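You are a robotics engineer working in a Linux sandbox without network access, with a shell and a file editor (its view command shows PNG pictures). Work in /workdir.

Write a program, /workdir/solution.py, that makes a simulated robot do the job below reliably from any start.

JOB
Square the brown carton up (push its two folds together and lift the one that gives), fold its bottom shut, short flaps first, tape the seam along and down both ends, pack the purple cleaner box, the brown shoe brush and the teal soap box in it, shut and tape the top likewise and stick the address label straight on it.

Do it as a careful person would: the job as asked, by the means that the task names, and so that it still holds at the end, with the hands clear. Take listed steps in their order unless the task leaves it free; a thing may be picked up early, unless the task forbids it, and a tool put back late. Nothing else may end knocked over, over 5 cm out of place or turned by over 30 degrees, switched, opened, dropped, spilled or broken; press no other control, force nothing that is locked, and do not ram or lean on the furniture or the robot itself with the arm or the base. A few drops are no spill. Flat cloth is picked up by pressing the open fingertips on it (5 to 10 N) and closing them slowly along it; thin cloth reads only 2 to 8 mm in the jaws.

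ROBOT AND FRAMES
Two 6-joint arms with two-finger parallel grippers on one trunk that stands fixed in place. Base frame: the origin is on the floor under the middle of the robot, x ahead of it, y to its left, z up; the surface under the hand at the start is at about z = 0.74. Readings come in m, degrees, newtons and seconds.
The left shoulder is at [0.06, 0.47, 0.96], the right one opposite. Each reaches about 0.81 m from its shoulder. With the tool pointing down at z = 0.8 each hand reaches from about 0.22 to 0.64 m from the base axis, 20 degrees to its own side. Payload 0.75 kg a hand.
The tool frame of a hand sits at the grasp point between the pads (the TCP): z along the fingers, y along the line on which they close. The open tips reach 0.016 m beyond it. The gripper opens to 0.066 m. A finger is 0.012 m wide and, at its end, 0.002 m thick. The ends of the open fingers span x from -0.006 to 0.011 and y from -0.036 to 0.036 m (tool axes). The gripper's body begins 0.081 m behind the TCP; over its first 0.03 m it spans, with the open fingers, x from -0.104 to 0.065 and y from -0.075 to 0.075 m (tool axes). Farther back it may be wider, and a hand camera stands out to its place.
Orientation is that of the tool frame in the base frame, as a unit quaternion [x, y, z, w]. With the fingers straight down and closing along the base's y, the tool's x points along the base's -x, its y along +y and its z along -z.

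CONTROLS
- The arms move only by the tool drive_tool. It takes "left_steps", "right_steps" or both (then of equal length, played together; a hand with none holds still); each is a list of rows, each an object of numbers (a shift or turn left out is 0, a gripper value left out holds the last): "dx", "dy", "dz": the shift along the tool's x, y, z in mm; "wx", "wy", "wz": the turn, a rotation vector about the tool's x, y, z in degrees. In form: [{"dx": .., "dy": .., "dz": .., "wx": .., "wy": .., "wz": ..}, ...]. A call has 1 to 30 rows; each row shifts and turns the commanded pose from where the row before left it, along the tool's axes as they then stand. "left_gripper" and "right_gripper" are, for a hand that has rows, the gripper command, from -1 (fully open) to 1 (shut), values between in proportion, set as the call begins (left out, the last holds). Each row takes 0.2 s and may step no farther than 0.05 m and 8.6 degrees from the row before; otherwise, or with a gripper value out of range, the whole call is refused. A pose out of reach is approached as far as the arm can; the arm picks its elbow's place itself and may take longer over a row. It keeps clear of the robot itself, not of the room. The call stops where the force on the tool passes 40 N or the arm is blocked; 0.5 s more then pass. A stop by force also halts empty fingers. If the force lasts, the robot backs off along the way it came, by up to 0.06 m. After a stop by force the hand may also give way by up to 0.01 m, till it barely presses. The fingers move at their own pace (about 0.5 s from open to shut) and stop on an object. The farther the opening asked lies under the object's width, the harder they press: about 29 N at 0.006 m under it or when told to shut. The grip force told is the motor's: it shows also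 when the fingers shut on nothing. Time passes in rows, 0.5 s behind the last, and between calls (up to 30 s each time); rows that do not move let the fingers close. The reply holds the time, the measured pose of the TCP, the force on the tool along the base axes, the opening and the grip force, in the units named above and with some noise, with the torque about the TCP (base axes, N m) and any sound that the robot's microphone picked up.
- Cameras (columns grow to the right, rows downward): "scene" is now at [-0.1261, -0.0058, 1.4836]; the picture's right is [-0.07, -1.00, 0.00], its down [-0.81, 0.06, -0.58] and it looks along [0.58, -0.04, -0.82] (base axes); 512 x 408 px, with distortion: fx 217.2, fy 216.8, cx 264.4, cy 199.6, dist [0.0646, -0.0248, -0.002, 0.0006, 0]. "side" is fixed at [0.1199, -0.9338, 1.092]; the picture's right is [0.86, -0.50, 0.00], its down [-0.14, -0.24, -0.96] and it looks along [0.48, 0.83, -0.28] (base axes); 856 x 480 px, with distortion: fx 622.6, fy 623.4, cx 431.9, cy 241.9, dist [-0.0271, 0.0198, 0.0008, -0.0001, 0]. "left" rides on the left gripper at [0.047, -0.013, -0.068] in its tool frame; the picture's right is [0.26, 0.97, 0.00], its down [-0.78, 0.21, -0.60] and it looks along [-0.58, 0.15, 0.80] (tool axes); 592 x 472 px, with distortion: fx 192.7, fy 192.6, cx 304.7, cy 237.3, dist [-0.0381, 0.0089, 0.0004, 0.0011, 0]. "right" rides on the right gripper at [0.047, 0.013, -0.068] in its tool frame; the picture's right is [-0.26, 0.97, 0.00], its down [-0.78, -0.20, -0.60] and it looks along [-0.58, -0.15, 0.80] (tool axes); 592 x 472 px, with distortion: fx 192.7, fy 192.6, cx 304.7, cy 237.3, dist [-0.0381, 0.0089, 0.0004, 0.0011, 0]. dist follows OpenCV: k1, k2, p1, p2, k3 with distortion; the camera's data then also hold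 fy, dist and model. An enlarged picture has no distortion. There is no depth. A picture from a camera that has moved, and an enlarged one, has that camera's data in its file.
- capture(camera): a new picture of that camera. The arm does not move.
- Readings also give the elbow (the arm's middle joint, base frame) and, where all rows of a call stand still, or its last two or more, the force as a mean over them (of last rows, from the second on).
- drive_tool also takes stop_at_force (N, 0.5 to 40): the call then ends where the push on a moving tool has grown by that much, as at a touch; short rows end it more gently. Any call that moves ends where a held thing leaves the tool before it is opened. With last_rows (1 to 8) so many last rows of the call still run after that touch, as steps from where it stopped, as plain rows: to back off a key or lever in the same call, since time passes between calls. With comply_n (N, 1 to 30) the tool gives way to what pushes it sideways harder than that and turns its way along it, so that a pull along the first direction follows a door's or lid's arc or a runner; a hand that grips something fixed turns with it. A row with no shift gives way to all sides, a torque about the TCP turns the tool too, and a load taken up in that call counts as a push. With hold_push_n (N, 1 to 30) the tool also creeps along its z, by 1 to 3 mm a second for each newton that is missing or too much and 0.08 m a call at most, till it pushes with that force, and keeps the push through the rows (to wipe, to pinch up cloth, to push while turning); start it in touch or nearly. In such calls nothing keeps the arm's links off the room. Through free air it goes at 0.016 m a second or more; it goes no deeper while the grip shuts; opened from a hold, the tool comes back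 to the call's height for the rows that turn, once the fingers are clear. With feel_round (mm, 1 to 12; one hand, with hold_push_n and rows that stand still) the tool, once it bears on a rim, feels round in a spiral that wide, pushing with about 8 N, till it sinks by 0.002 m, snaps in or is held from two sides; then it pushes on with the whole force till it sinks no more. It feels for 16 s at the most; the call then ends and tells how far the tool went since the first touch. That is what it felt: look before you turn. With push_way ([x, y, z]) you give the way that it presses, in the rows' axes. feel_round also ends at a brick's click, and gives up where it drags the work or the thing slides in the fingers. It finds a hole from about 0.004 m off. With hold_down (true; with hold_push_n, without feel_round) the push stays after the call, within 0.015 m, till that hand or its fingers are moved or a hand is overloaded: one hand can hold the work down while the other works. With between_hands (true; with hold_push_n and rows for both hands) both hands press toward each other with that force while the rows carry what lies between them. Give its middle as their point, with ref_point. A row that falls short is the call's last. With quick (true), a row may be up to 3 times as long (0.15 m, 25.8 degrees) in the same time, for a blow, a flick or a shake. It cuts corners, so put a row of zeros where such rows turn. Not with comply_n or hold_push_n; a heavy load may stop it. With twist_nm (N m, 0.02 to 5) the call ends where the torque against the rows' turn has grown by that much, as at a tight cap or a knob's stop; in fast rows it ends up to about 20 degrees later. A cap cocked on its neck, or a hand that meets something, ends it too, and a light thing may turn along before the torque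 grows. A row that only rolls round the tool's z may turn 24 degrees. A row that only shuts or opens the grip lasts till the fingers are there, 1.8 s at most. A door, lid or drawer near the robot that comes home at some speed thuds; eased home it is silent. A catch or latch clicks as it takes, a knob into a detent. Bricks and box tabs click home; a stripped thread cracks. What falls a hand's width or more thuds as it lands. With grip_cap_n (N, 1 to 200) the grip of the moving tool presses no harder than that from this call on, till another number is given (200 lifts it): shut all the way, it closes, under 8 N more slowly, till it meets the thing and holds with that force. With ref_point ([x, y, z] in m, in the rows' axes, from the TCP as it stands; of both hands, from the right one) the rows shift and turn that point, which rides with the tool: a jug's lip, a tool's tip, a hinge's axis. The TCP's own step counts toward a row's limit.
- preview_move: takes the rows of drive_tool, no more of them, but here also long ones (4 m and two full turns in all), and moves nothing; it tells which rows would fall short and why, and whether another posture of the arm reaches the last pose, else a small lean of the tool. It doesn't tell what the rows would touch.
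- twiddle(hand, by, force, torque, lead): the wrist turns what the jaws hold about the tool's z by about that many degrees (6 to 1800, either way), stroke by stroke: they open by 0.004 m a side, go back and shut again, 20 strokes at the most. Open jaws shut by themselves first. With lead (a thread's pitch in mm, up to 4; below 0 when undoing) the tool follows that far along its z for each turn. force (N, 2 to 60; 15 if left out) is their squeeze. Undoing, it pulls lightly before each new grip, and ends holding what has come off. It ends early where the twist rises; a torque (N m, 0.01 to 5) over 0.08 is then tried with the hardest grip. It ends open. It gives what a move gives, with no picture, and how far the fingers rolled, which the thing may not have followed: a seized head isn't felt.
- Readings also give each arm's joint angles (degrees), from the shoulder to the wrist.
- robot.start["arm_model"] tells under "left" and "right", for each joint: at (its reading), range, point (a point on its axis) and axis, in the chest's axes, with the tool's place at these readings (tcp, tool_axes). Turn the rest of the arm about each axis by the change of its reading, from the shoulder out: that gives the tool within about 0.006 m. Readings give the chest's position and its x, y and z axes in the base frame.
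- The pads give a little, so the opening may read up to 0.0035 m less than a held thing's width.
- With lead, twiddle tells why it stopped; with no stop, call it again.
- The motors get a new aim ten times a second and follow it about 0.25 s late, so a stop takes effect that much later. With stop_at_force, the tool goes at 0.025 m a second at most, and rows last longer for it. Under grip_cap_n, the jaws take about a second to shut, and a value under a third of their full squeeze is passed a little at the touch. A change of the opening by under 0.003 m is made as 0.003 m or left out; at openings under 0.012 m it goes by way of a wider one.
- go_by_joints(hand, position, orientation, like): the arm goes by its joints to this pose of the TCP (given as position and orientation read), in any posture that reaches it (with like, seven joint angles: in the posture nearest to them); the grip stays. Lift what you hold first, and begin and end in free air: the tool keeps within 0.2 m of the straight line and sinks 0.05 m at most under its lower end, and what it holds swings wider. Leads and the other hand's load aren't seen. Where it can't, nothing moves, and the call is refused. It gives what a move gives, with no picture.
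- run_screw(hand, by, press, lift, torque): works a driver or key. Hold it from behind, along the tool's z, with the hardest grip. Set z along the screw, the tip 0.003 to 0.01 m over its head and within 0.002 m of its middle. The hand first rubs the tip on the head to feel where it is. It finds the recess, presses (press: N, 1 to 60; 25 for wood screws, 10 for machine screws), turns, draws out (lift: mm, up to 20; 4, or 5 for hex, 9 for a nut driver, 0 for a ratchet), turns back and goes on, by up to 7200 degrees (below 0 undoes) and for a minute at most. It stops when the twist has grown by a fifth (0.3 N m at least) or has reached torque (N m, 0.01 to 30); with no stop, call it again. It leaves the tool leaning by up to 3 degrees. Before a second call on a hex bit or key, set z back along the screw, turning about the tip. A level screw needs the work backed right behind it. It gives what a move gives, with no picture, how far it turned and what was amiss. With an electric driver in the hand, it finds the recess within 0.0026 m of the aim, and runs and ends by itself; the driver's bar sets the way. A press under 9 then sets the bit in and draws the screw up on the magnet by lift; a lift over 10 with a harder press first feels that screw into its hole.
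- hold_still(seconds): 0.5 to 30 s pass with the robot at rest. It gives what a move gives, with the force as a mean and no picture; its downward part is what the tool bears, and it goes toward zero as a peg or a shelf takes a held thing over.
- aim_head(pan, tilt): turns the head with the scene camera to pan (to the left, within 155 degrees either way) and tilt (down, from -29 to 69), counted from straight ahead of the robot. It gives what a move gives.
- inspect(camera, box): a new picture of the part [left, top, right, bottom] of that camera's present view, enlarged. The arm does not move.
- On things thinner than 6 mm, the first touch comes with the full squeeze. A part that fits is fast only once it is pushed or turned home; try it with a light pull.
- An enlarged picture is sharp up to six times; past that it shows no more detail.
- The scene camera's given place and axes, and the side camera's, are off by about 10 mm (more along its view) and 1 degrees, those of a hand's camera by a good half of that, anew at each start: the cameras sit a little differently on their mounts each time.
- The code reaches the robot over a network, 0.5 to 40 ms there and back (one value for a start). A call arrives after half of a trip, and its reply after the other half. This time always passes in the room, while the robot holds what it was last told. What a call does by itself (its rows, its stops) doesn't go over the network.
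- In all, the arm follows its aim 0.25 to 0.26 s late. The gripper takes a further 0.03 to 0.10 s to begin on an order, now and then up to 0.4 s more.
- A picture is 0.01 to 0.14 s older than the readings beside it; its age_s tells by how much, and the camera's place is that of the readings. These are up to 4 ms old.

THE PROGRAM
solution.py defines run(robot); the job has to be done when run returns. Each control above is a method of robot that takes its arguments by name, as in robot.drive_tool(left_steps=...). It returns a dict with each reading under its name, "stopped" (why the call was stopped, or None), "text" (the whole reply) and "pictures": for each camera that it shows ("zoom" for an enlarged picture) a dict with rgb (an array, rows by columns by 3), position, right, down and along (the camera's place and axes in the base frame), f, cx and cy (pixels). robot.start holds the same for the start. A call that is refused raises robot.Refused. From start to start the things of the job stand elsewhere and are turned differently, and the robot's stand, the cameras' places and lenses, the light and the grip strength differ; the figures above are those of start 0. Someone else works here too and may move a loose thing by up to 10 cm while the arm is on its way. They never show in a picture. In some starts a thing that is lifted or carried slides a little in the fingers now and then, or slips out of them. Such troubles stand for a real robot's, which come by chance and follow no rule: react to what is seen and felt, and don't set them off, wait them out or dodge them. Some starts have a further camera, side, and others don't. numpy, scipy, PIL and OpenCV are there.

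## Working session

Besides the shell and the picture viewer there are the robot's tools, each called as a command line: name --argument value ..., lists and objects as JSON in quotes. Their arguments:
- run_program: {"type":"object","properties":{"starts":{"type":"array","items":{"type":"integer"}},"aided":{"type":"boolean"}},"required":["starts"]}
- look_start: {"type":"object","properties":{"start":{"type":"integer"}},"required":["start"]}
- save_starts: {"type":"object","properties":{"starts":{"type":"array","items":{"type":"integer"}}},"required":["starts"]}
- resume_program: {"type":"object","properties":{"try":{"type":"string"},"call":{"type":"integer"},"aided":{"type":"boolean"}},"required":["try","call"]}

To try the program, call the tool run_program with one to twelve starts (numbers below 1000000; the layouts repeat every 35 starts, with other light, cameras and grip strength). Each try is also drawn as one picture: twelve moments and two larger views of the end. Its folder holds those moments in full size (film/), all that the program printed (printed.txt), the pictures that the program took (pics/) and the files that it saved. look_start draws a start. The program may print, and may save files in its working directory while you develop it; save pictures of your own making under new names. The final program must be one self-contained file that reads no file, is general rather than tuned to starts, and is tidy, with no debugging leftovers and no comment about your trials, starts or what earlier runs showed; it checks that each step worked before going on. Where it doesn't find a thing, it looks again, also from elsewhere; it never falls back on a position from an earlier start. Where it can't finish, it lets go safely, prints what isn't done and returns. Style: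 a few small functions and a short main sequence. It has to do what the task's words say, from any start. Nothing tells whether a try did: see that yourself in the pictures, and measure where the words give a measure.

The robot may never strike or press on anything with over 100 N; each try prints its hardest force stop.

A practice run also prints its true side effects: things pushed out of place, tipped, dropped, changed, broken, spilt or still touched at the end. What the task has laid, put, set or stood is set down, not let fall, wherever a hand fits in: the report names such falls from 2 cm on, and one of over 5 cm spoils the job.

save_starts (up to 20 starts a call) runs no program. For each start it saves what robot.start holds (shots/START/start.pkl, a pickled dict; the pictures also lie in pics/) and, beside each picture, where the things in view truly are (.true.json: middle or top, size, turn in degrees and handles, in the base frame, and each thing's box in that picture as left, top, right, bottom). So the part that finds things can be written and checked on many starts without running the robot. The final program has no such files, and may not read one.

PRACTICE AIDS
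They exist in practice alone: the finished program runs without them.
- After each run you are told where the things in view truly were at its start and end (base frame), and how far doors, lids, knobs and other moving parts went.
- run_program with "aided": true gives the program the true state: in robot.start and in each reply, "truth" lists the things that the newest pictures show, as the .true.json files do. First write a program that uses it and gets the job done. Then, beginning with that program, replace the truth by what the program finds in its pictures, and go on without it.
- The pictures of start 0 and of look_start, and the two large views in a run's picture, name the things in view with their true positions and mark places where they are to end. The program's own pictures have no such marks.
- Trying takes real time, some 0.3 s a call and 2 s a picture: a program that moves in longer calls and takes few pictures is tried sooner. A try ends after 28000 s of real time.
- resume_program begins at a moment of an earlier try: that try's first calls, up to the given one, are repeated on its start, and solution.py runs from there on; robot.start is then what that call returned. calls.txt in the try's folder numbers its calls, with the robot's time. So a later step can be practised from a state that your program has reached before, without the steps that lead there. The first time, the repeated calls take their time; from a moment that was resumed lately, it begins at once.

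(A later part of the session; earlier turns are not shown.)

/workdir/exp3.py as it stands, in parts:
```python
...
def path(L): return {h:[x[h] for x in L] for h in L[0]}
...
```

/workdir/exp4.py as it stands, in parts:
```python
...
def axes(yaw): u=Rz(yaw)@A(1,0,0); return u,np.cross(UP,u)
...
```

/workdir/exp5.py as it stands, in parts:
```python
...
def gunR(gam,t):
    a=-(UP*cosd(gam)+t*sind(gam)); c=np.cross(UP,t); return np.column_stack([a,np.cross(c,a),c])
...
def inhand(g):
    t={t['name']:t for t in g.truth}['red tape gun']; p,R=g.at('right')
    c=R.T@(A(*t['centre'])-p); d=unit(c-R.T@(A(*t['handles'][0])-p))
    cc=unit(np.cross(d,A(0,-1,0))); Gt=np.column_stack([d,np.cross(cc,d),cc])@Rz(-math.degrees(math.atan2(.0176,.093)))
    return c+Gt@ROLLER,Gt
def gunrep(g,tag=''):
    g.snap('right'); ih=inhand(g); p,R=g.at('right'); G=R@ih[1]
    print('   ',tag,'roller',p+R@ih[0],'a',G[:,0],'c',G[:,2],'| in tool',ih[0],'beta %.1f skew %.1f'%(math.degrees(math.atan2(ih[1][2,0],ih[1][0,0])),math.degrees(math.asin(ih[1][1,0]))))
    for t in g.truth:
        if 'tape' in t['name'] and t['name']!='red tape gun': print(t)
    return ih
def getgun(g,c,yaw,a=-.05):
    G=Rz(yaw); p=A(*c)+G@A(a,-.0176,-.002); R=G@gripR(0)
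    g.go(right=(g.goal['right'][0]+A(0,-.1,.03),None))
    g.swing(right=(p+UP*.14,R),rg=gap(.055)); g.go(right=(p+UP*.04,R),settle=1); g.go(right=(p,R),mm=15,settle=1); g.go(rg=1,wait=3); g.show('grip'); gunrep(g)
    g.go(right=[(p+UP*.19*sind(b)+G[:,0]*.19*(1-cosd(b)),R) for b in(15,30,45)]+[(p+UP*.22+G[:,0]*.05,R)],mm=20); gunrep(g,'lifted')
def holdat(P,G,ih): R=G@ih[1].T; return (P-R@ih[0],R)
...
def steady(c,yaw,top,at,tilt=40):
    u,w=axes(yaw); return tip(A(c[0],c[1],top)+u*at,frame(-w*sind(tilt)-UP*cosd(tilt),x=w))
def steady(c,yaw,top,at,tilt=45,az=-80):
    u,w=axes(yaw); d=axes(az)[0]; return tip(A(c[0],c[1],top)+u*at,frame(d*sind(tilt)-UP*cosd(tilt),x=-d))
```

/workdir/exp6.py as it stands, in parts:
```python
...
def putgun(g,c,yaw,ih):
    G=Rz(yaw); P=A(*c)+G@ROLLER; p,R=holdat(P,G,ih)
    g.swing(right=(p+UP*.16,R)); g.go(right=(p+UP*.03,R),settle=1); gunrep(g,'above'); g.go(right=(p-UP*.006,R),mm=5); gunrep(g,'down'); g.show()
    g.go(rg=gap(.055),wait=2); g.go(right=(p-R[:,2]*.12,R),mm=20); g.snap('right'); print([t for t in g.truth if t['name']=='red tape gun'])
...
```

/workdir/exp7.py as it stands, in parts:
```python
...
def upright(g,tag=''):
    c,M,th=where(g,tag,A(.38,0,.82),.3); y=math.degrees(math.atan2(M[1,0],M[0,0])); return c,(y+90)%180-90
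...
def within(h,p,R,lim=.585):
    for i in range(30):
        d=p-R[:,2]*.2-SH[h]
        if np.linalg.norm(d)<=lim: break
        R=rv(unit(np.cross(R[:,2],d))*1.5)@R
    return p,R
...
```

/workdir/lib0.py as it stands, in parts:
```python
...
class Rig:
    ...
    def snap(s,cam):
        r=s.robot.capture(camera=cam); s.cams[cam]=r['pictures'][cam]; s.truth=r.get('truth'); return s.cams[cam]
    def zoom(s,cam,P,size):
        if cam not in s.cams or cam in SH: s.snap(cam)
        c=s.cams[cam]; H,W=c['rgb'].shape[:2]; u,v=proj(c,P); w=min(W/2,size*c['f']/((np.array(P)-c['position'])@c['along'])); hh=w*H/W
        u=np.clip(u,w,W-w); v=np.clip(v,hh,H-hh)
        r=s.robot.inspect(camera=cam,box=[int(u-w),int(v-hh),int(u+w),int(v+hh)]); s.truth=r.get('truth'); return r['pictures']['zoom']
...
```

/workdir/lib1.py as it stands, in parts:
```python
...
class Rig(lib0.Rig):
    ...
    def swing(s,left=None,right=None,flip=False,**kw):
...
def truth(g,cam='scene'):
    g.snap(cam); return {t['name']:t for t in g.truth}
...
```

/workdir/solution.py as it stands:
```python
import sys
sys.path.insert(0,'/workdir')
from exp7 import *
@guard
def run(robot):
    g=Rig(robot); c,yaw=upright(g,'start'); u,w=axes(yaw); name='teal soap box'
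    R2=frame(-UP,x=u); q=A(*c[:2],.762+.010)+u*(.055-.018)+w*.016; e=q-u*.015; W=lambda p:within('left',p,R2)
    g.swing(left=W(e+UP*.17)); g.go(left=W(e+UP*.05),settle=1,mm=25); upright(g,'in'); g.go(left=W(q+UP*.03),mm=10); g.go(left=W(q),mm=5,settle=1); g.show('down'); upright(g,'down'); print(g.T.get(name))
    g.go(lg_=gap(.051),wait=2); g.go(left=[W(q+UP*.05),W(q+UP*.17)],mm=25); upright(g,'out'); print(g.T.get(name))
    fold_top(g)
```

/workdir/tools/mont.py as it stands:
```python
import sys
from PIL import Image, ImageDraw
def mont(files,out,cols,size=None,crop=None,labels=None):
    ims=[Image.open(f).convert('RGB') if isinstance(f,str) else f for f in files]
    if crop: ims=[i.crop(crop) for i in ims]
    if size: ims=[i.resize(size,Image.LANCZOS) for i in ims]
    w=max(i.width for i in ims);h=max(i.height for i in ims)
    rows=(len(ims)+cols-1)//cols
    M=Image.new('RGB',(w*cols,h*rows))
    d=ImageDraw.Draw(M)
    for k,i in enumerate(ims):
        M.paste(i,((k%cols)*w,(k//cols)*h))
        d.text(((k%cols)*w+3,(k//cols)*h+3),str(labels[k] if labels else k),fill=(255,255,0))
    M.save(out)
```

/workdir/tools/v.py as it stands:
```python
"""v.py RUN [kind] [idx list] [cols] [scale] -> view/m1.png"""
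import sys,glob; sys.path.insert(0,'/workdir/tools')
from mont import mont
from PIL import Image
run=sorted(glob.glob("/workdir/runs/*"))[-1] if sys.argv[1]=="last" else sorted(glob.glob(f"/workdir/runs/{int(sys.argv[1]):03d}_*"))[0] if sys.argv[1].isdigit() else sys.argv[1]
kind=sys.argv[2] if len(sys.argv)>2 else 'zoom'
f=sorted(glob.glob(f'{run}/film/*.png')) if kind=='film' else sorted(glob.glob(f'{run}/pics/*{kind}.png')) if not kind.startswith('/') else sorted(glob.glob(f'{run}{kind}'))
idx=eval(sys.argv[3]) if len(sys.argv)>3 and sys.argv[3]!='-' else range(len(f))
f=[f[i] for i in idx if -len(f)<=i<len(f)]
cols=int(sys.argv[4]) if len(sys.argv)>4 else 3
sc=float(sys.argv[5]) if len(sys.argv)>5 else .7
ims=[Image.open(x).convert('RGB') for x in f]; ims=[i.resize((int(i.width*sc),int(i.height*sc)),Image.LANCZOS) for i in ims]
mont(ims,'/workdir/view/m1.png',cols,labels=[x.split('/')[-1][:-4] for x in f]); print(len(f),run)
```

```bash
cd /workdir
for r in 044 045 047 048 050 051; do echo "== $r"; tail -n +5 runs/${r}_start5/solution.py; done; cat exp_gun.py | head -12; tail -1 runs/060_start5/calls.txt
```

```text
== 044
def run(robot):
    g=Rig(robot); c,yaw=standing(g,'start'); u,w=axes(yaw); c[2]=.909; ih=gunrep(g)
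    H=lambda a,z,gam:holdat(c+u*a+UP*z,gunR(gam,-u),ih)
    def see(t):
        g.show(t); gunrep(g,t); where(g,t,c+u*.0,.2); g.zoom('side',c+u*.0,.2)
    g.go(right=H(.0,0,20),mm=8); see('mid')
    g.go(right=H(-.09,0,50),mm=8); see('end')
    g.go(right=[H(-.11,0,55),H(-.117,-.01,55),H(-.117,-.06,55)],mm=6); see('wall')
    g.go(right=H(-.117,-.06,35),deg=4); see('35')
    g.go(right=H(-.125,-.06,15),deg=4); see('15')
== 045
def run(robot):
    g=Rig(robot); c,yaw=standing(g,'start'); u,w=axes(yaw); c[2]=.909; ih=gunrep(g)
    H=lambda a,z,gam:holdat(c+u*a+UP*z,gunR(gam,-u),ih)
    def see(t):
        g.show(t); gunrep(g,t); g.zoom('scene',c+u*.04,.13)
    g.go(right=H(.02,-.004,0),mm=8); see('roll')
    for gam in(-15,-25,-35,-45):
        g.go(right=H(.02,-.002,gam),deg=4); see(gam)
    g.go(right=H(.02,.03,-20),mm=8); see('up')
    g.go(right=H(.02,.06,0),mm=8); see('up')
    g.go(right=H(.02,.10,0),mm=8); see('up')
    g.go(right=H(.02,.16,0),mm=8); see('up'); where(g)
== 047
def run(robot):
    g=Rig(robot); c,yaw=standing(g,'start'); u,w=axes(yaw); c[2]=.909; ih=gunrep(g)
    H=lambda a,z,gam:holdat(c+u*a+UP*z,gunR(gam,-u),ih)
    def see(t,P=c):
        print(t,g.at('right')[0]-g.goal['right'][0],g.r['right_gripper_width']); g.snap('right'); p,R=g.at('right'); i=inhand(g); r=p+R@i[0]-c; cc,_=standing(g,'  roller u %.3f w %.3f z %.3f skew %.1f'%(r@u,r@w,r[2],math.degrees(math.asin(i[1][1,0]))))
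    S=lambda at,z:steady(c,yaw,.909+z,at)
    g.go(right=[H(.165,.08,-8),H(.155,-.055,-8)],settle=1)
    g.swing(left=S(-.05,.05),lg_=-1); g.go(left=S(-.05,-.02),mm=8); see('held')
    g.go(right=H(.091,-.055,-8),mm=6); see('wall')
    g.go(right=H(.091,-.008,-8),mm=6); see('rim')
    g.go(right=[H(.116,.002,-6),H(.116,.026,-3),H(.098,.026,0),H(.098,-.008,0),H(.07,-.008,0)],mm=5); see('top')
    g.go(left=[S(-.05,.02),(S(-.05,.06)[0]+w*.12,None)])
    g.go(right=H(-.105,-.008,0),mm=8); see('end')
    g.go(right=[H(-.105,.004,20),H(-.108,.008,50)],deg=6); see('leant')
    g.go(left=S(.03,.05)); g.go(left=S(.03,-.02),mm=8)
    g.go(right=[H(-.125,.006,55),H(-.128,-.008,55),H(-.11,-.012,55)],mm=5); see('over')
    g.go(right=H(-.11,-.055,55),mm=6); see('down')
    g.go(right=H(-.13,-.08,55),mm=6); see('span')
    g.go(right=H(-.135,-.08,30),deg=4); see('30')
    g.go(right=H(-.15,-.08,10),deg=4); see('10')
== 048
def run(robot):
    g=Rig(robot); c,yaw=standing(g,'start'); u,w=axes(yaw); c[2]=.909; ih=gunrep(g)
    H=lambda a,z,gam:holdat(c+u*a+UP*z,gunR(gam,-u),ih)
    def see(t,P=c):
        print(t,g.at('right')[0]-g.goal['right'][0],g.r['right_gripper_width']); g.snap('right'); p,R=g.at('right'); i=inhand(g); r=p+R@i[0]-c; cc,_=standing(g,'  roller u %.3f w %.3f z %.3f skew %.1f'%(r@u,r@w,r[2],math.degrees(math.asin(i[1][1,0]))))
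    S=lambda at,z:steady(c,yaw,.909+z,at)
    g.go(left=[(S(.02,.06)[0]+w*.1,S(0,0)[1]),S(.02,.05)]); g.go(left=S(.02,-.02),mm=8)
    g.go(right=[H(-.125,.012,55),H(-.135,-.004,55),H(-.13,-.014,55),H(-.108,-.014,55)],mm=5); see('over')
    g.go(right=H(-.108,-.05,55),mm=6); see('down')
    g.go(right=H(-.135,-.07,55),mm=6); see('span')
    g.go(right=H(-.135,-.07,30),deg=4); see('30')
    g.go(right=H(-.15,-.07,10),deg=4); see('10')
    g.go(right=H(-.18,-.03,10),mm=6); see('away')
    g.go(right=H(-.18,.09,10),mm=6); see('up')
    g.go(right=(g.goal['right'][0]+A(.1,-.25,0),None),left=[S(.02,.05),(S(.02,.06)[0]+w*.15,None)]); g.zoom('scene',c-UP*.03,.17)
== 050
def run(robot):
    g=Rig(robot); c,yaw=standing(g,'start'); u,w=axes(yaw); c[2]=.909; ih=gunrep(g)
    p,R=g.goal['right']
    g.go(right=(p-u*.04,R),mm=8); g.zoom('scene',c-u*.114-UP*.03,.08)
    ih=gunrep(g); H=lambda a,z,gam:holdat(c+u*a+UP*z,gunR(gam,-u),ih)
    for a,z,gam in((-.145,-.07,55),(-.155,-.07,35),(-.18,-.06,15),(-.19,-.03,15),(-.2,0,15),(-.2,.03,15),(-.2,.06,15),(-.2,.1,15)):
        g.go(right=H(a,z,gam),mm=8); print(a,z,gam)
    S=lambda at,z:steady(c,yaw,.909+z,at)
    g.go(right=(g.goal['right'][0]+A(.1,-.25,0),None),left=[S(.02,.05),(S(.02,.06)[0]+w*.15,None)]); g.zoom('scene',c-UP*.03,.17); g.zoom('scene',c-u*.114-UP*.03,.08)
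== 051
def run(robot):
    g=Rig(robot); c,yaw=standing(g,'start'); ih=gunrep(g)
    putgun(g,(.424,-.369,.769),-7,ih)
    flip(g,c,yaw,(.38,-.03),-20)
from lib0 import *
ROLLER=A(.1415,-.0505,0); GRIP=A(-.05,-.0176,-.004)
def upright(gam,heading=90):
    z=Rz(heading)@A(1,0,0); t=Rz(90)@z
    a=-(UP*math.cos(math.radians(gam))+t*math.sin(math.radians(gam))); c=-z
    return np.column_stack([a,np.cross(c,a),c])
def hand(P,G,RG=DOWN,grip=GRIP): return (P+G@(grip-ROLLER),G@RG)
def gunstate(g,tag):
    T={t['name']:t for t in g.truth}
    p,R=g.at('right')
    if 'red tape gun' in T:
        t=T['red tape gun']; c=A(*t['centre']); h=A(*t['handles'][0])
425 526.2 s inspect
```

```bash
cd /workdir; for r in 045 047 050; do echo "== $r"; grep -v "^state" runs/${r}_start5/printed.txt | cut -c1-215 | grep -v " th 9" | head -40; done
```

```text
== 045
     roller [ 0.426 -0.115  0.921] a [-0.033 -0.006 -0.999] c [-0.419 -0.908  0.019] | in tool [0.18  0.056 0.089] beta 27.1 skew 6.0
   ! ['heard: rip']
[231.7s] roll l [0.337 0.098 1.017] e[ 0  3 13] F[  6 -12   1] w0.0199 r [ 0.425 -0.12   1.126] e[-1 -3 16] F[12  5  5] w0.022
    roll roller [ 0.397 -0.102  0.92 ] a [ 0.016  0.018 -1.   ] c [-0.489 -0.872 -0.024] | in tool [0.181 0.056 0.088] beta 26.7 skew 5.9
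   ! ['heard: rip']
[233.1s] -15 l [0.337 0.098 1.017] e[ 0  3 13] F[  4 -10   1] w0.0199 r [ 0.471 -0.144  1.108] e[ 0 -2 12] F[-11  -4  -2] w0.022
    -15 roller [ 0.394 -0.097  0.921] a [-0.233  0.163 -0.959] c [-0.497 -0.867 -0.027] | in tool [0.18  0.056 0.089] beta 27.2 skew 6.1
[234.3s] -25 l [0.337 0.098 1.017] e[ 0  4 13] F[  4 -10   1] w0.0199 r [ 0.498 -0.16   1.088] e[-1 -2 10] F[-13  -4  -1] w0.022
    -25 roller [ 0.391 -0.098  0.921] a [-0.39   0.241 -0.888] c [-0.497 -0.868 -0.017] | in tool [0.179 0.057 0.088] beta 26.9 skew 6.6
[235.6s] -35 l [0.337 0.098 1.017] e[ 0  4 13] F[ 4 -9  0] w0.0199 r [ 0.523 -0.171  1.064] e[0 0 9] F[-14  -3  -1] w0.022
    -35 roller [ 0.392 -0.098  0.922] a [-0.518  0.309 -0.797] c [-0.494 -0.869 -0.016] | in tool [0.179 0.056 0.088] beta 27.1 skew 6.4
[236.8s] -45 l [0.337 0.098 1.017] e[ 0  4 13] F[ 3 -9  0] w0.0199 r [ 0.549 -0.185  1.043] e[ 5 -3 15] F[-12  -4   4] w0.022
    -45 roller [ 0.4   -0.106  0.923] a [-0.622  0.343 -0.704] c [-0.479 -0.878 -0.004] | in tool [0.181 0.054 0.084] beta 25.5 skew 5.8
   ! ['heard: rip']
[240.6s] up l [0.337 0.099 1.017] e[ 0  4 13] F[ 4 -7 -1] w0.0199 r [ 0.487 -0.152  1.118] e[ 1 -2 -2] F[18  5 -2] w0.0217
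    up roller [ 0.398 -0.108  0.935] a [-0.295  0.151 -0.943] c [-0.484 -0.875  0.011] | in tool [0.182 0.053 0.088] beta 26.6 skew 5.4
[243.4s] up l [0.337 0.099 1.018] e[ 0  5 13] F[ 3 -7  0] w0.0199 r [ 0.427 -0.118  1.173] e[ 1 -1 -1] F[  3   1 -11] w0.0217
    up roller [ 0.397 -0.109  0.966] a [ 0.004 -0.015 -1.   ] c [-0.483 -0.876  0.011] | in tool [0.183 0.052 0.088] beta 26.7 skew 5.2
[245.2s] up l [0.336 0.099 1.018] e[ 0  5 13] F[ 2 -6 -1] w0.0199 r [ 0.427 -0.117  1.212] e[ 1  0 -2] F[-11  -8 -14] w0.0217
    up roller [ 0.399 -0.108  1.005] a [ 0.006 -0.015 -1.   ] c [-0.486 -0.874  0.01 ] | in tool [0.183 0.05  0.089] beta 26.7 skew 4.9
   ! ['heard: snap']
[247.4s] up l [0.336 0.099 1.018] e[ 0  5 14] F[ 3 -4 -2] w0.0199 r [ 0.425 -0.119  1.273] e[-1 -2 -1] F[-11  -9 -17] w0.0217
    up roller [ 0.398 -0.112  1.066] a [ 0.006 -0.026 -1.   ] c [-0.487 -0.873  0.02 ] | in tool [0.185 0.048 0.087] beta 26.2 skew 4.7
== 047
     roller [ 0.398 -0.112  1.066] a [ 0.006 -0.026 -1.   ] c [-0.488 -0.873  0.019] | in tool [0.185 0.048 0.087] beta 26.3 skew 4.7
held [-0.001 -0.    -0.   ] 0.0217
wall [ 0.006 -0.008  0.001] 0.0227
   ! ['heard: rip']
rim [ 0.004 -0.006 -0.001] 0.0227
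   ! ['heard: rip, rip']
top [-0.002 -0.003  0.019] 0.0217
   ! ['heard: rip, rip, rip']
end [-0.004 -0.002  0.021] 0.0217
leant [-0.004 -0.002 -0.001] 0.0217
HALT IK left way 0 row 2/4 None [ 0.408 -0.099  0.971]
== 050
     roller [ 0.276 -0.042  0.839] a [ 0.81  -0.432 -0.398] c [-0.475 -0.88  -0.012] | in tool [0.185 0.064 0.082] beta 25.1 skew 10.5
     roller [ 0.248 -0.031  0.843] a [ 0.801 -0.465 -0.378] c [-0.502 -0.865 -0.001] | in tool [0.186 0.064 0.08 ] beta 24.4 skew 10.3
-0.145 -0.07 55
-0.155 -0.07 35
-0.18 -0.06 15
-0.19 -0.03 15
-0.2 0 15
   ! ['heard: snap']
-0.2 0.03 15
-0.2 0.06 15
-0.2 0.1 15
```

```bash
cd /workdir; for r in 043 046 049; do echo "== $r"; tail -n +6 runs/${r}_start5/solution.py | cut -c1-200; done; grep -v "^state" runs/049_start5/printed.txt | cut -c1-170 | head -30
```

```text
== 043
    g=Rig(robot); c,yaw=standing(g,'start'); u,w=axes(yaw); c[2]=.911; ih=gunrep(g)
    H=lambda a,z,gam:holdat(c+u*a+UP*z,gunR(gam,-u),ih)
    def see(t):
        g.show(t); gunrep(g,t); where(g,t,c+u*.0,.2); g.zoom('side',c+u*.0,.2)
    g.swing(left=eye('left',c+u*.11-UP*.02,c+u*.2+w*.15+UP*.1)); g.zoom('left',c+u*.11-UP*.02,.1)
    g.go(right=H(.0,0,20),mm=8); see('mid'); g.zoom('left',c+u*.11-UP*.02,.1)
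    g.go(right=H(-.09,0,50),mm=8); see('end'); g.zoom('left',c+u*.11-UP*.02,.1)
== 046
    g=Rig(robot); c,yaw=standing(g,'start'); u,w=axes(yaw); c[2]=.909; ih=gunrep(g)
    H=lambda a,z,gam:holdat(c+u*a+UP*z,gunR(gam,-u),ih)
    def see(t,P=c):
        g.show(t); g.snap('right'); p,R=g.at('right'); i=inhand(g); r=p+R@i[0]-c; cc,_=standing(g,'  roller u %.3f w %.3f z %.3f skew %.1f'%(r@u,r@w,r[2],math.degrees(math.asin(i[1][1,0]))))
    S=lambda at,z:steady(c,yaw,.909+z,at)
    g.go(right=[H(.165,.08,-8),H(.155,-.055,-8)],settle=1)
    g.swing(left=S(-.05,.05),lg_=-1); g.go(left=S(-.05,-.02),mm=8); see('held')
    g.go(right=H(.091,-.055,-8),mm=6); see('wall')
    g.go(right=H(.091,-.008,-8),mm=6); see('rim')
    g.go(right=[H(.1,.009,-5),H(.098,-.008,0),H(.07,-.008,0)],mm=5); see('top')
    g.go(left=[S(-.05,.02),(S(-.05,.06)[0]+w*.12,None)])
    g.go(right=H(-.105,-.008,0),mm=8); see('end')
    g.go(right=[H(-.105,.004,20),H(-.108,.008,50)],deg=6); see('leant')
    g.go(left=S(.03,.05)); g.go(left=S(.03,-.02),mm=8)
    g.go(right=[H(-.125,.006,55),H(-.128,-.008,55),H(-.11,-.012,55)],mm=5); see('over')
    g.go(right=H(-.11,-.055,55),mm=6); see('down')
    g.go(right=H(-.13,-.08,55),mm=6); see('span')
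    g.go(right=H(-.135,-.08,30),deg=4); see('30')
    g.go(right=H(-.15,-.08,10),deg=4); see('10')
== 049
    g=Rig(robot); c,yaw=standing(g,'start'); u,w=axes(yaw); c[2]=.909; ih=gunrep(g)
    H=lambda a,z,gam:holdat(c+u*a+UP*z,gunR(gam,-u),ih)
    def see(t,P=c):
        g.snap('right'); p,R=g.at('right'); i=inhand(g); r=p+R@i[0]-c; print(t,g.at('right')[0]-g.goal['right'][0],g.r['right_gripper_width'],'  roller u %.3f w %.3f z %.3f skew %.1f'%(r@u,r@w,r[2],ma
    S=lambda at,z:steady(c,yaw,.909+z,at)
    g.go(left=[(S(.02,.06)[0]+w*.1,S(0,0)[1]),S(.02,.05)]); g.go(left=S(.02,-.025),mm=8)
    g.go(right=[H(-.125,.016,55),H(-.135,.004,55),H(-.13,-.004,55),H(-.108,-.004,55)],mm=5); see('over')
    g.go(right=H(-.098,-.004,55),mm=6); see('deep')
    g.go(right=H(-.098,-.004,65),deg=4); see('65')
    g.go(right=H(-.098,-.004,75),deg=4); see('75')
    g.go(right=H(-.098,-.04,75),mm=6); see('down'); standing(g)
[279.9s] start c [ 0.383 -0.096  0.861] u [ 0.879 -0.477 -0.001] v [-0.001  0.002 -1.   ] th 91.7 | bb91 bt1 fb91 lb98 lt0 rb96
     roller [ 0.284 -0.045  0.92 ] a [ 0.676 -0.369 -0.638] c [-0.483 -0.876 -0.005] | in tool [0.189 0.041 0.088] beta 26.1 skew 3.9
over [-0.01   0.001 -0.003] 0.022   roller u -0.127 w 0.001 z -0.017 skew 5.4
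deep [-0.011  0.001 -0.003] 0.0227   roller u -0.126 w -0.002 z -0.024 skew 7.9
   ! ['heard: rip']
65 [-0.011  0.    -0.   ] 0.0231   roller u -0.128 w -0.003 z -0.031 skew 10.3
75 [-0.009  0.001 -0.001] 0.0231   roller u -0.121 w -0.003 z -0.034 skew 10.0
down [-0.009 -0.    -0.002] 0.0231   roller u -0.120 w -0.003 z -0.070 skew 10.5
[294.5s]  c [ 0.389 -0.099  0.861] u [ 0.868 -0.496  0.   ] v [ 0.  0. -1.] th 91.7 | bb90 bt1 fb90 ft1 lb96 rb96
```

View /workdir/start0/pics/000_scene.png

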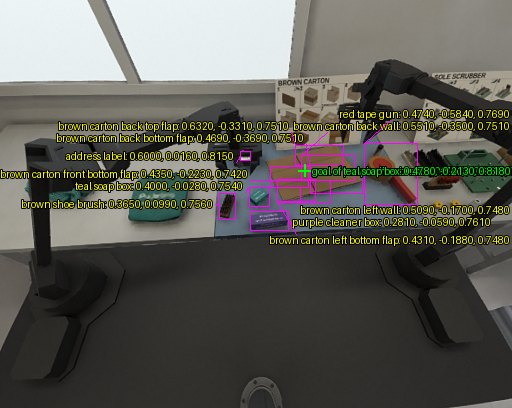

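```bash
cd /workdir; cat > exp8.py <<'E'
from exp7 import *
def gunnow(g):
    g.snap('right'); return inhand(g)
def tape(g,top,find):
    c,yaw=find(g,'start'); u,w=axes(yaw); c[2]=top; ih=gunrep(g)
    H=lambda a,z,gam:holdat(c+u*a+UP*z,gunR(gam,-u),ih)
    S=lambda at,z,side=0:within('left',*steady(c+w*side,yaw,top+z,at))
    def see(t):
        i=gunnow(g); p,R=g.at('right'); r=p+R@i[0]-c; G=R@i[1]
        print('  ',t,g.r['time_s'],g.r['right_gripper_width'],'roller u %.3f w %.3f z %.3f gam %.0f beta %.0f skew %.1f'%(r@u,r@w,r[2],math.degrees(math.atan2(G[:,0]@u,-G[2,0])),math.degrees(math.atan2(i[1][2,0],i[1][0,0])),math.degrees(math.asin(i[1][1,0]))),i[0]); return i
    g.go(left=(A(.35,.25,1.0),None)); g.swing(right=H(.045,.12,0)); ih=see('above'); g.go(right=H(.045,.075,0),settle=1)
    g.go(right=H(.045,-.01,0),mm=8); see('shut'); g.go(right=H(-.005,-.01,0),mm=8); see('tack'); g.go(right=H(0,.15,0),mm=25); ih=see('cut')
    c,yaw=find(g,'tacked'); u,w=axes(yaw); c[2]=top
    g.go(right=[H(.165,.08,-8),H(.155,-.04,-8)],settle=1)
    g.swing(left=S(-.05,.05),lg_=-1); g.go(left=S(-.05,-.02),mm=8)
    g.go(right=H(.091,-.04,-8),mm=6); see('wall')
    g.go(right=H(.091,-.008,-8),mm=6); see('rim')
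    g.go(right=[H(.116,.002,-6),H(.116,.026,-3),H(.098,.026,0),H(.098,-.008,0),H(.07,-.008,0)],mm=5); see('top')
    g.go(left=[S(-.05,.02),S(-.05,.06,.12)])
    g.go(right=H(-.1,-.008,0),mm=8); see('end')
    g.swing(right=H(-.105,.02,65)); ih=see('leant')
    g.go(left=[S(.02,.06,.1),S(.02,.05)]); g.go(left=S(.02,-.022),mm=8)
    g.go(right=[H(-.135,.016,68),H(-.14,-.01,68)],mm=8); see('over')
    g.go(right=H(-.098,-.006,70),mm=6); see('deep')
    g.go(right=H(-.098,-.015,70),mm=6); see('down')
    g.go(right=[H(-.15,-.015,70)],mm=12); g.go(left=[S(.02,.04),S(.02,.07,.15)]); see('off')
    g.swing(right=H(-.2,.06,30)); g.go(right=H(-.2,.13,20),mm=20); return see('away')
E
cat > solution.py <<'E'
import sys
sys.path.insert(0,'/workdir')
from exp8 import *
@guard
def run(robot):
    g=Rig(robot); g.go(left=(A(.35,.25,1.0),None),right=(A(.35,-.25,1.0),None)); t=truth(g)['red tape gun']
    getgun(g,t['centre'],t['yaw']); ih=tape(g,.836,upright); putgun(g,(.424,-.369,.769),-7,ih)
    c,yaw=upright(g,'end'); g.zoom('scene',c,.17)
E
```

```text
(no output)
```

resume_program --try "060_start5" --call 425 --aided true

```text
start 5: the program ran to its end; ended at 624 s after 67 calls; force stops 0; side effects: none; picture: runs/061_start5/film.png
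truly, at the start (base frame, m): brown carton middle [0.474, -0.001, 0.742], turned -88.0 degrees; purple cleaner box middle [0.288, 0.168, 0.761], turned -93.0 degrees; brown carton inside top [0.434, -0.002, 0.818], turned -88.0 degrees; brown shoe brush middle [0.436, 0.203, 0.756], turned -80.0 degrees; teal soap box middle [0.297, 0.042, 0.754], turned -168.0 degrees; address label middle [0.595, 0.175, 0.815], turned -94.0 degrees; brown carton front bottom flap middle [0.39, -0.003, 0.742], turned to 0.0 degrees (shut 90.0, open 0.0); brown carton back bottom flap middle [0.394, -0.153, 0.751], turned to 0.0 degrees (shut 90.0, open 0.0); brown carton left bottom flap middle [0.393, 0.032, 0.748], turned to 0.0 degrees (shut 90.0, open 0.0); brown carton left wall middle [0.473, 0.034, 0.748], turned to 2.0 degrees (shut 90.0, open 0.0); brown carton back wall middle [0.478, -0.151, 0.751], turned to 178.0 degrees (shut 90.0, open 0.0); label feeder middle [0.633, 0.172, 0.777], turned -94.0 degrees; brown carton left top flap middle [0.553, 0.036, 0.748], turned to 0.0 degrees (shut 90.0, open 0.0); brown carton front top flap middle [0.557, 0.001, 0.742], turned to 0.0 degrees (shut 90.0, open 0.0); brown carton back top flap middle [0.561, -0.149, 0.751], turned to 0.0 degrees (shut 90.0, open 0.0); folded teal t-shirt middle [0.428, 0.513, 0.771], turned -89.0 degrees
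truly, at the end (base frame, m): brown carton middle [0.299, -0.122, 0.787], turned 153.0 degrees; purple cleaner box middle [0.293, -0.082, 0.768], turned 149.0 degrees; brown carton inside top [0.334, -0.054, 0.748], turned 153.0 degrees; brown shoe brush middle [0.306, -0.01, 0.764], turned -28.0 degrees; teal soap box middle [0.395, -0.069, 0.761], turned 153.0 degrees; address label middle [0.595, 0.175, 0.815], turned -94.0 degrees; brown carton back top flap middle [0.358, -0.014, 0.856], turned to 52.9 degrees (shut 90.0, open 0.0); red tape gun middle [0.431, -0.369, 0.769], turned -4.0 degrees; brown carton back wall middle [0.372, 0.013, 0.787], turned to 89.2 degrees (shut 90.0, open 0.0); yellow knob middle [0.313, -0.582, 0.75], turned 90.0 degrees; brown carton left top flap middle [0.401, -0.088, 0.831], turned to 87.9 degrees (shut 90.0, open 0.0); brown carton right top flap middle [0.27, -0.021, 0.831], turned to 87.1 degrees (shut 90.0, open 0.0); brown carton back bottom flap middle [0.354, -0.021, 0.742], turned to 90.0 degrees (shut 90.0, open 0.0); brown carton front top flap middle [0.311, -0.099, 0.861], turned to 41.9 degrees (shut 90.0, open 0.0); label feeder middle [0.633, 0.172, 0.777], turned -94.0 degrees; brown carton left wall middle [0.435, -0.106, 0.787], turned to 90.8 degrees (shut 90.0, open 0.0)
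truly, parts that move: brown carton front bottom flap turns from 90 (shut) to 0 (open) degrees: 0 at the start, 0 to 90.3 on the way, 90 at the end; brown carton back bottom flap turns from 90 (shut) to 0 (open) degrees: 0 at the start, 0 to 90.1 on the way, 90 at the end; brown carton left bottom flap turns from 90 (shut) to 0 (open) degrees: 0 at the start, 0 to 90 on the way, 89.7 at the end; brown carton left wall turns from 90 (shut) to 0 (open) degrees: 2 at the start, 2 to 91.7 on the way, 90.8 at the end; brown carton back wall turns from 90 (shut) to 0 (open) degrees: 178 at the start, 88.3 to 178 on the way, 89.2 at the end; brown carton left top flap turns from 90 (shut) to 0 (open) degrees: 0 at the start, 0 to 118.7 on the way, 87.9 at the end; brown carton front top flap turns from 90 (shut) to 0 (open) degrees: 0 at the start, -48.9 to 90.3 on the way, 41.9 at the end; brown carton back top flap turns from 90 (shut) to 0 (open) degrees: 0 at the start, -62.7 to 90.5 on the way, 52.9 at the end
.001 0.782] | in tool [0.158 0.049 0.114] beta 37.9 skew 4.1
[548.8s] start c [ 0.352 -0.026  0.787] u [-0.903  0.429 -0.001] v [-0.002 -0.001  1.   ] th 90.8 | bb90 bt52 ft52 rt88
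     roller [ 0.587 -0.436  0.869] a [ 0.778 -0.103 -0.62 ] c [0.623 0.001 0.782] | in tool [0.158 0.052 0.113] beta 37.9 skew 4.7
   above 554.2 0.0217 roller u 0.056 w 0.012 z 0.106 gam 1 beta 43 skew 3.4 [0.154 0.044 0.132]
   shut 558.7 0.022 roller u 0.042 w 0.010 z 0.010 gam -1 beta 42 skew 3.9 [0.155 0.047 0.128]
   tack 560.9 0.0217 roller u -0.005 w 0.003 z 0.010 gam -0 beta 42 skew 4.0 [0.157 0.045 0.127]
   cut 562.9 0.0217 roller u 0.003 w -0.007 z 0.153 gam -0 beta 42 skew 3.9 [0.156 0.043 0.127]
[562.9s] tacked c [ 0.352 -0.026  0.787] u [-0.903  0.429  0.001] v [ 0.    -0.002  1.   ] th 90.8 | bb90 bt53 ft41 lt88 rb90 rt87
   wall 573.7 0.0227 roller u 0.125 w 0.000 z -0.048 gam 0 beta 43 skew -1.1 [0.156 0.031 0.133]
   rim 575.7 0.0227 roller u 0.124 w 0.001 z -0.017 gam 0 beta 43 skew -1.3 [0.155 0.03  0.134]
   top 583.2 0.0217 roller u 0.073 w 0.009 z 0.010 gam 1 beta 42 skew 3.9 [0.157 0.047 0.129]
   end 590.0 0.0217 roller u -0.098 w 0.007 z 0.010 gam 0 beta 42 skew 3.1 [0.158 0.04  0.128]
   leant 592.7 0.0217 roller u -0.117 w -0.034 z 0.021 gam 63 beta 32 skew 3.4 [0.174 0.039 0.098]
   over 599.6 0.0217 roller u -0.150 w -0.000 z -0.015 gam 65 beta 31 skew 4.1 [0.175 0.041 0.097]
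   deep 601.8 0.0227 roller u -0.128 w -0.007 z -0.029 gam 62 beta 28 skew 7.9 [0.176 0.054 0.085]
   down 603.0 0.0227 roller u -0.127 w -0.005 z -0.035 gam 62 beta 28 skew 8.1 [0.175 0.055 0.086]
   off 606.5 0.0227 roller u -0.164 w -0.013 z -0.029 gam 64 beta 28 skew 8.1 [0.176 0.055 0.085]
   away 610.2 0.022 roller u -0.211 w -0.006 z 0.129 gam 17 beta 30 skew 5.8 [0.177 0.046 0.092]
    above roller [ 0.564 -0.434  0.772] a [ 0.985 -0.071 -0.158] c [0.159 0.006 0.987] | in tool [0.169 0.047 0.117] beta 38.7 skew 3.7
    down roller [ 0.569 -0.429  0.768] a [ 0.998 -0.07  -0.002] c [ 0.001 -0.011  1.   ] | in tool [0.184 0.044 0.094] beta 30.5 skew 3.5
[620.4s]  l [0.43  0.114 0.921] e[-2  1  3] F[ 5 -4 -4] w0.0661 r [ 0.363 -0.384  0.756] e[3 3 2] F[-10  -5  17] w0.0217
[{'name': 'red tape gun', 'centre': [0.431, -0.369, 0.769], 'size': [0.307, 0.125, 0.058], 'yaw': -4.0, 'tilt': 0, 'foot_top_z': [0.74, 0.798], 'handles': [[0.337, -0.379, 0.769]]}]
[624.0s] end c [ 0.336 -0.054  0.787] u [-0.887  0.461 -0.   ] v [-0.001 -0.001  1.   ] th 90.8 | bb90 bt53 ft42 lt88 rt87
```

```bash
cd /workdir; head -12 runs/061_start5/printed.txt | cut -c1-200; python3 - <<'E'
import sys,glob; sys.path.insert(0,'tools')
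from mont import mont
from PIL import Image
a=sorted(glob.glob('runs/061_start5/pics/*right.png')); b=sorted(glob.glob('runs/045_start5/pics/*right.png')); print(a,b)
f=[a[4],a[5],a[6],b[0],b[1],b[-1]]
mont([Image.open(x).convert('RGB') for x in f],'view/m1.png',3,labels=[x[5:8]+x[-14:] for x in f])
E
```

```text
state from /workdir/runs/060_start5/rig.pkl
[545.2s] grip l [0.349 0.249 1.002] e[-1 -1  2] F[ 6 -2 -2] w0.0 r [ 0.381 -0.377  0.766] e[ 0 -1 -1] F[4 2 8] w0.0224
     roller [ 0.573 -0.412  0.769] a [1.    0.002 0.001] c [-0.001  0.004  1.   ] | in tool [ 0.192  0.034 -0.003] beta 0.1 skew -0.2
    lifted roller [ 0.588 -0.433  0.868] a [ 0.779 -0.092 -0.621] c [0.623 0.001 0.782] | in tool [0.158 0.049 0.114] beta 37.9 skew 4.1
[548.8s] start c [ 0.352 -0.026  0.787] u [-0.903  0.429 -0.001] v [-0.002 -0.001  1.   ] th 90.8 | bb90 bt52 ft52 rt88
     roller [ 0.587 -0.436  0.869] a [ 0.778 -0.103 -0.62 ] c [0.623 0.001 0.782] | in tool [0.158 0.052 0.113] beta 37.9 skew 4.7
   above 554.2 0.0217 roller u 0.056 w 0.012 z 0.106 gam 1 beta 43 skew 3.4 [0.154 0.044 0.132]
   shut 558.7 0.022 roller u 0.042 w 0.010 z 0.010 gam -1 beta 42 skew 3.9 [0.155 0.047 0.128]
   tack 560.9 0.0217 roller u -0.005 w 0.003 z 0.010 gam -0 beta 42 skew 4.0 [0.157 0.045 0.127]
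   cut 562.9 0.0217 roller u 0.003 w -0.007 z 0.153 gam -0 beta 42 skew 3.9 [0.156 0.043 0.127]
[562.9s] tacked c [ 0.352 -0.026  0.787] u [-0.903  0.429  0.001] v [ 0.    -0.002  1.   ] th 90.8 | bb90 bt53 ft41 lt88 rb90 rt87
   wall 573.7 0.0227 roller u 0.125 w 0.000 z -0.048 gam 0 beta 43 skew -1.1 [0.156 0.031 0.133]
['runs/061_start5/pics/504_right.png', 'runs/061_start5/pics/506_right.png', 'runs/061_start5/pics/508_right.png', 'runs/061_start5/pics/511_right.png', 'runs/061_start5/pics/516_right.png', 'runs/061_start5/pics/518_right.png', 'runs/061_start5/pics/520_right.png', 'runs/061_start5/pics/526_right.png', 'runs/061_start5/pics/528_right.png', 'runs/061_start5/pics/531_right.png', 'runs/061_start5/pics/535_right.png', 'runs/061_start5/pics/537_right.png', 'runs/061_start5/pics/541_right.png', 'runs/061_start5/pics/543_right.png', 'runs/061_start5/pics/545_right.png', 'runs/061_start5/pics/548_right.png', 'runs/061_start5/pics/551_right.png', 'runs/061_start5/pics/555_right.png', 'runs/061_start5/pics/557_right.png', 'runs/061_start5/pics/561_right.png'] ['runs/045_start5/pics/221_right.png', 'runs/045_start5/pics/223_right.png', 'runs/045_start5/pics/226_right.png', 'runs/045_start5/pics/229_right.png', 'runs/045_start5/pics/232_right.png', 'runs/045_start5/pics/235_right.png', 'runs/045_start5/pics/238_right.png', 'runs/045_start5/pics/242_right.png', 'runs/045_start5/pics/245_right.png', 'runs/045_start5/pics/248_right.png']
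```

View /workdir/view/m1.png

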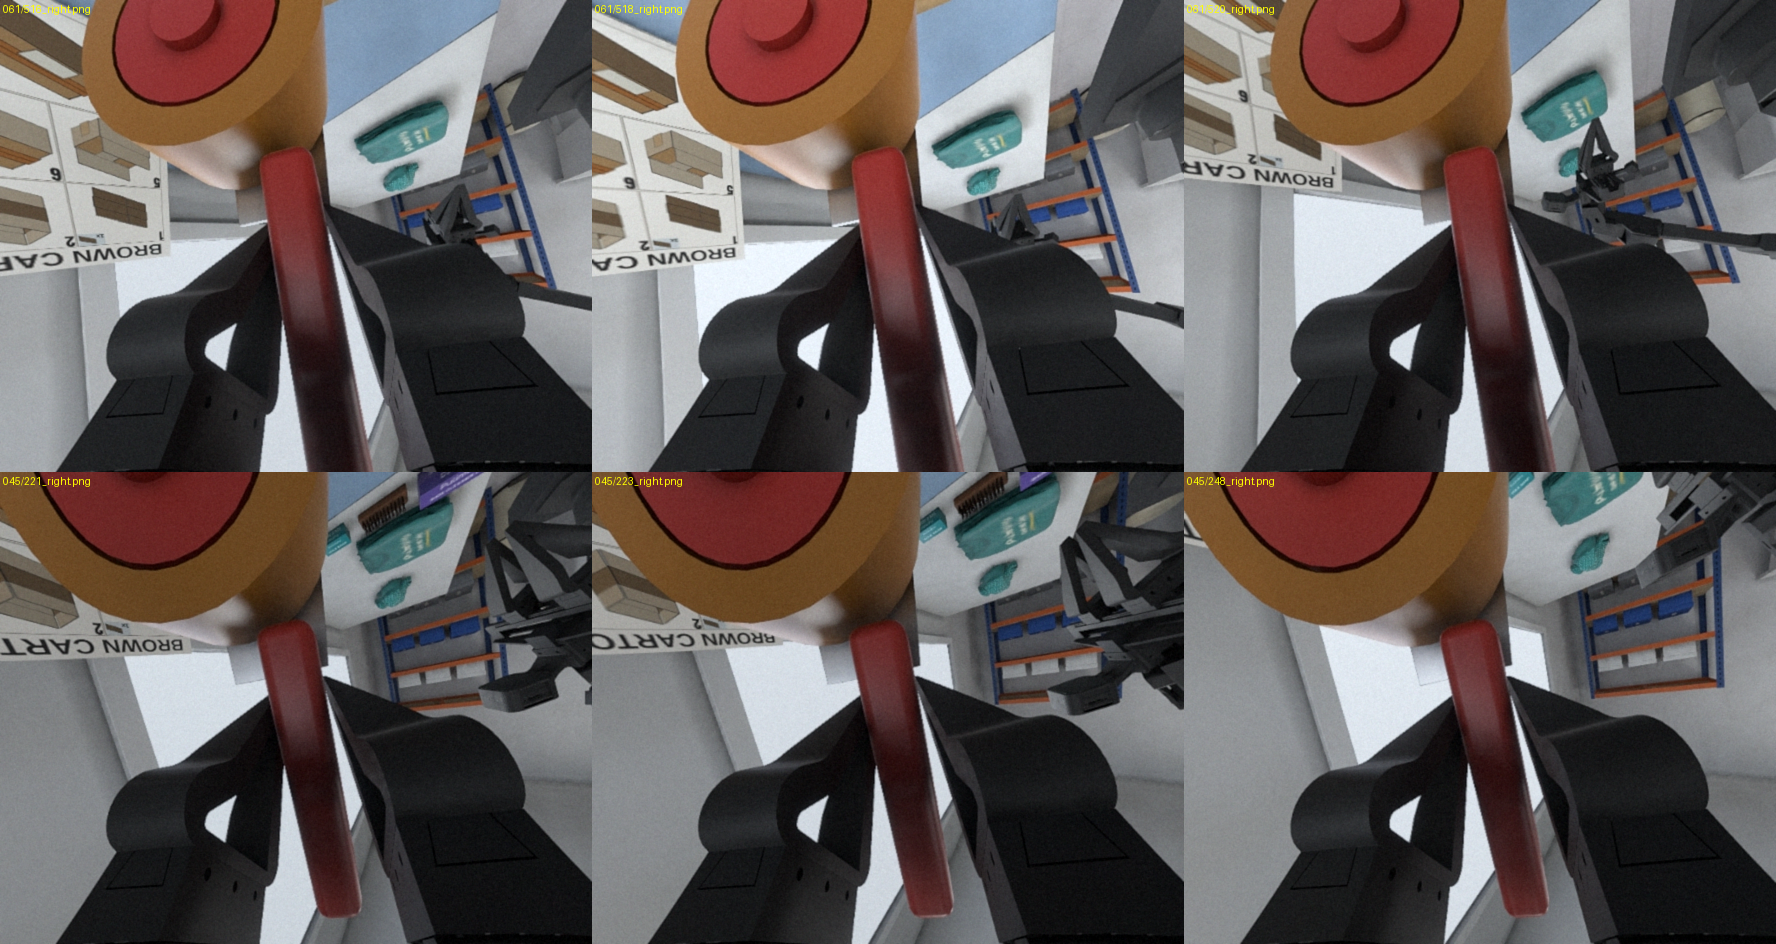

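```bash
cd /workdir; python3 tools/v.py 61 zoom - 2 1.0; grep -n "heard" runs/04[1-9]_start5/printed.txt runs/05*/printed.txt | head -30; sed -n 1,40p runs/044_start5/printed.txt | cut -c1-190
```

```text
5 /workdir/runs/061_start5
runs/042_start5/printed.txt:16:   ! ['heard: rip']
runs/044_start5/printed.txt:4:   ! ['heard: rip, rip']
runs/044_start5/printed.txt:8:   ! ['heard: rip']
runs/044_start5/printed.txt:12:   ! ['heard: snap, rip, rip']
runs/044_start5/printed.txt:16:   ! ['heard: rip']
runs/044_start5/printed.txt:20:   ! ['heard: rip']
runs/045_start5/printed.txt:4:   ! ['heard: rip']
runs/045_start5/printed.txt:7:   ! ['heard: rip']
runs/045_start5/printed.txt:16:   ! ['heard: rip']
runs/045_start5/printed.txt:23:   ! ['heard: snap']
runs/046_start5/printed.txt:8:   ! ['heard: rip']
runs/046_start5/printed.txt:11:   ! ['heard: rip']
runs/046_start5/printed.txt:14:   ! ['heard: snap']
runs/046_start5/printed.txt:17:   ! ['heard: rip']
runs/047_start5/printed.txt:8:   ! ['heard: rip']
runs/047_start5/printed.txt:11:   ! ['heard: rip, rip']
runs/047_start5/printed.txt:14:   ! ['heard: rip, rip, rip']
runs/048_start5/printed.txt:16:   ! ['heard: snap']
runs/049_start5/printed.txt:6:   ! ['heard: rip']
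runs/050_start5/printed.txt:10:   ! ['heard: snap']
state from /workdir/runs/042_start5/rig.pkl
[229.8s] start c [ 0.377 -0.093  0.861] u [ 0.875 -0.484  0.   ] v [ 0.001  0.001 -1.   ] th 91.9 | bb90 bt1 fb90 lb95 lt0 rb96 rt0
     roller [ 0.426 -0.115  0.921] a [-0.033 -0.006 -0.999] c [-0.419 -0.908  0.019] | in tool [0.18  0.056 0.089] beta 27.1 skew 6.0
   ! ['heard: rip, rip']
[234.3s] mid l [0.337 0.098 1.017] e[ 0  4 13] F[  5 -10   0] w0.0199 r [ 0.345 -0.074  1.123] e[-1 -2  9] F[ 6 12  2] w0.0217
    mid roller [ 0.388 -0.106  0.92 ] a [ 0.327 -0.201 -0.924] c [-0.499 -0.867  0.012] | in tool [0.187 0.043 0.084] beta 25.3 skew 3.9
[234.3s] mid c [ 0.377 -0.093  0.861] u [ 0.874 -0.485 -0.   ] v [-0.     0.001 -1.   ] th 91.8 | bb90 bt1 fb90 ft1 lb95 lt0 rb96
   ! ['heard: rip']
[240.2s] end l [0.336 0.099 1.017] e[ 0  4 13] F[ 4 -8  0] w0.0199 r [0.179 0.018 1.067] e[-2 -1  0] F[  3 -13  -5] w0.0217
    end roller [ 0.305 -0.057  0.922] a [ 0.69  -0.391 -0.609] c [-0.495 -0.869 -0.003] | in tool [0.183 0.037 0.087] beta 26.4 skew 2.9
[240.2s] end c [ 0.377 -0.093  0.861] u [ 0.875 -0.485 -0.001] v [ 0.     0.003 -1.   ] th 91.8 | bb90 bt1 fb90 lb95 lt0 rb96
   ! ['heard: snap, rip, rip']
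[244.5s] wall l [0.336 0.099 1.018] e[ 0  5 13] F[ 3 -7 -1] w0.0199 r [0.143 0.04  1.005] e[-4  3 10] F[0 5 8] w0.0245
    wall roller [ 0.303 -0.055  0.92 ] a [ 0.83  -0.478 -0.288] c [-0.496 -0.868  0.009] | in tool [0.188 0.001 0.082] beta 24.2 skew -7.8
[244.5s] wall c [ 0.377 -0.093  0.861] u [ 0.875 -0.485 -0.001] v [ 0.     0.003 -1.   ] th 91.8 | bb90 bt1 fb90 lb95 lt0 rb96
   ! ['heard: rip']
[246.2s] 35 l [0.336 0.099 1.018] e[ 0  5 14] F[ 3 -6 -1] w0.0199 r [0.195 0.01  1.058] e[-3  1 21] F[-3 12  6] w0.0252
    35 roller [ 0.326 -0.066  0.92 ] a [ 0.714 -0.406 -0.57 ] c [-0.49  -0.872  0.006] | in tool [ 0.188 -0.008  0.081] beta 23.8 skew -9.7
[246.2s] 35 c [ 0.377 -0.093  0.861] u [ 0.875 -0.485 -0.001] v [ 0.     0.003 -1.   ] th 91.8 | bb90 bt1 fb90 lb95 lt0 rb96
   ! ['heard: rip']
[247.9s] 15 l [0.337 0.1   1.018] e[ 0  5 14] F[ 3 -3 -3] w0.0199 r [ 0.25  -0.021  1.093] e[-2 -1 37] F[ 0 10 13] w0.0266
    15 roller [ 0.346 -0.072  0.92 ] a [ 0.565 -0.293 -0.771] c [-0.471 -0.882 -0.01 ] | in tool [ 0.188 -0.021  0.078] beta 23.0 skew -13.3
[247.9s] 15 c [ 0.377 -0.093  0.861] u [ 0.875 -0.485 -0.001] v [ 0.     0.003 -1.   ] th 91.8 | bb90 bt1 fb90 lb95 lt0 rb96
```

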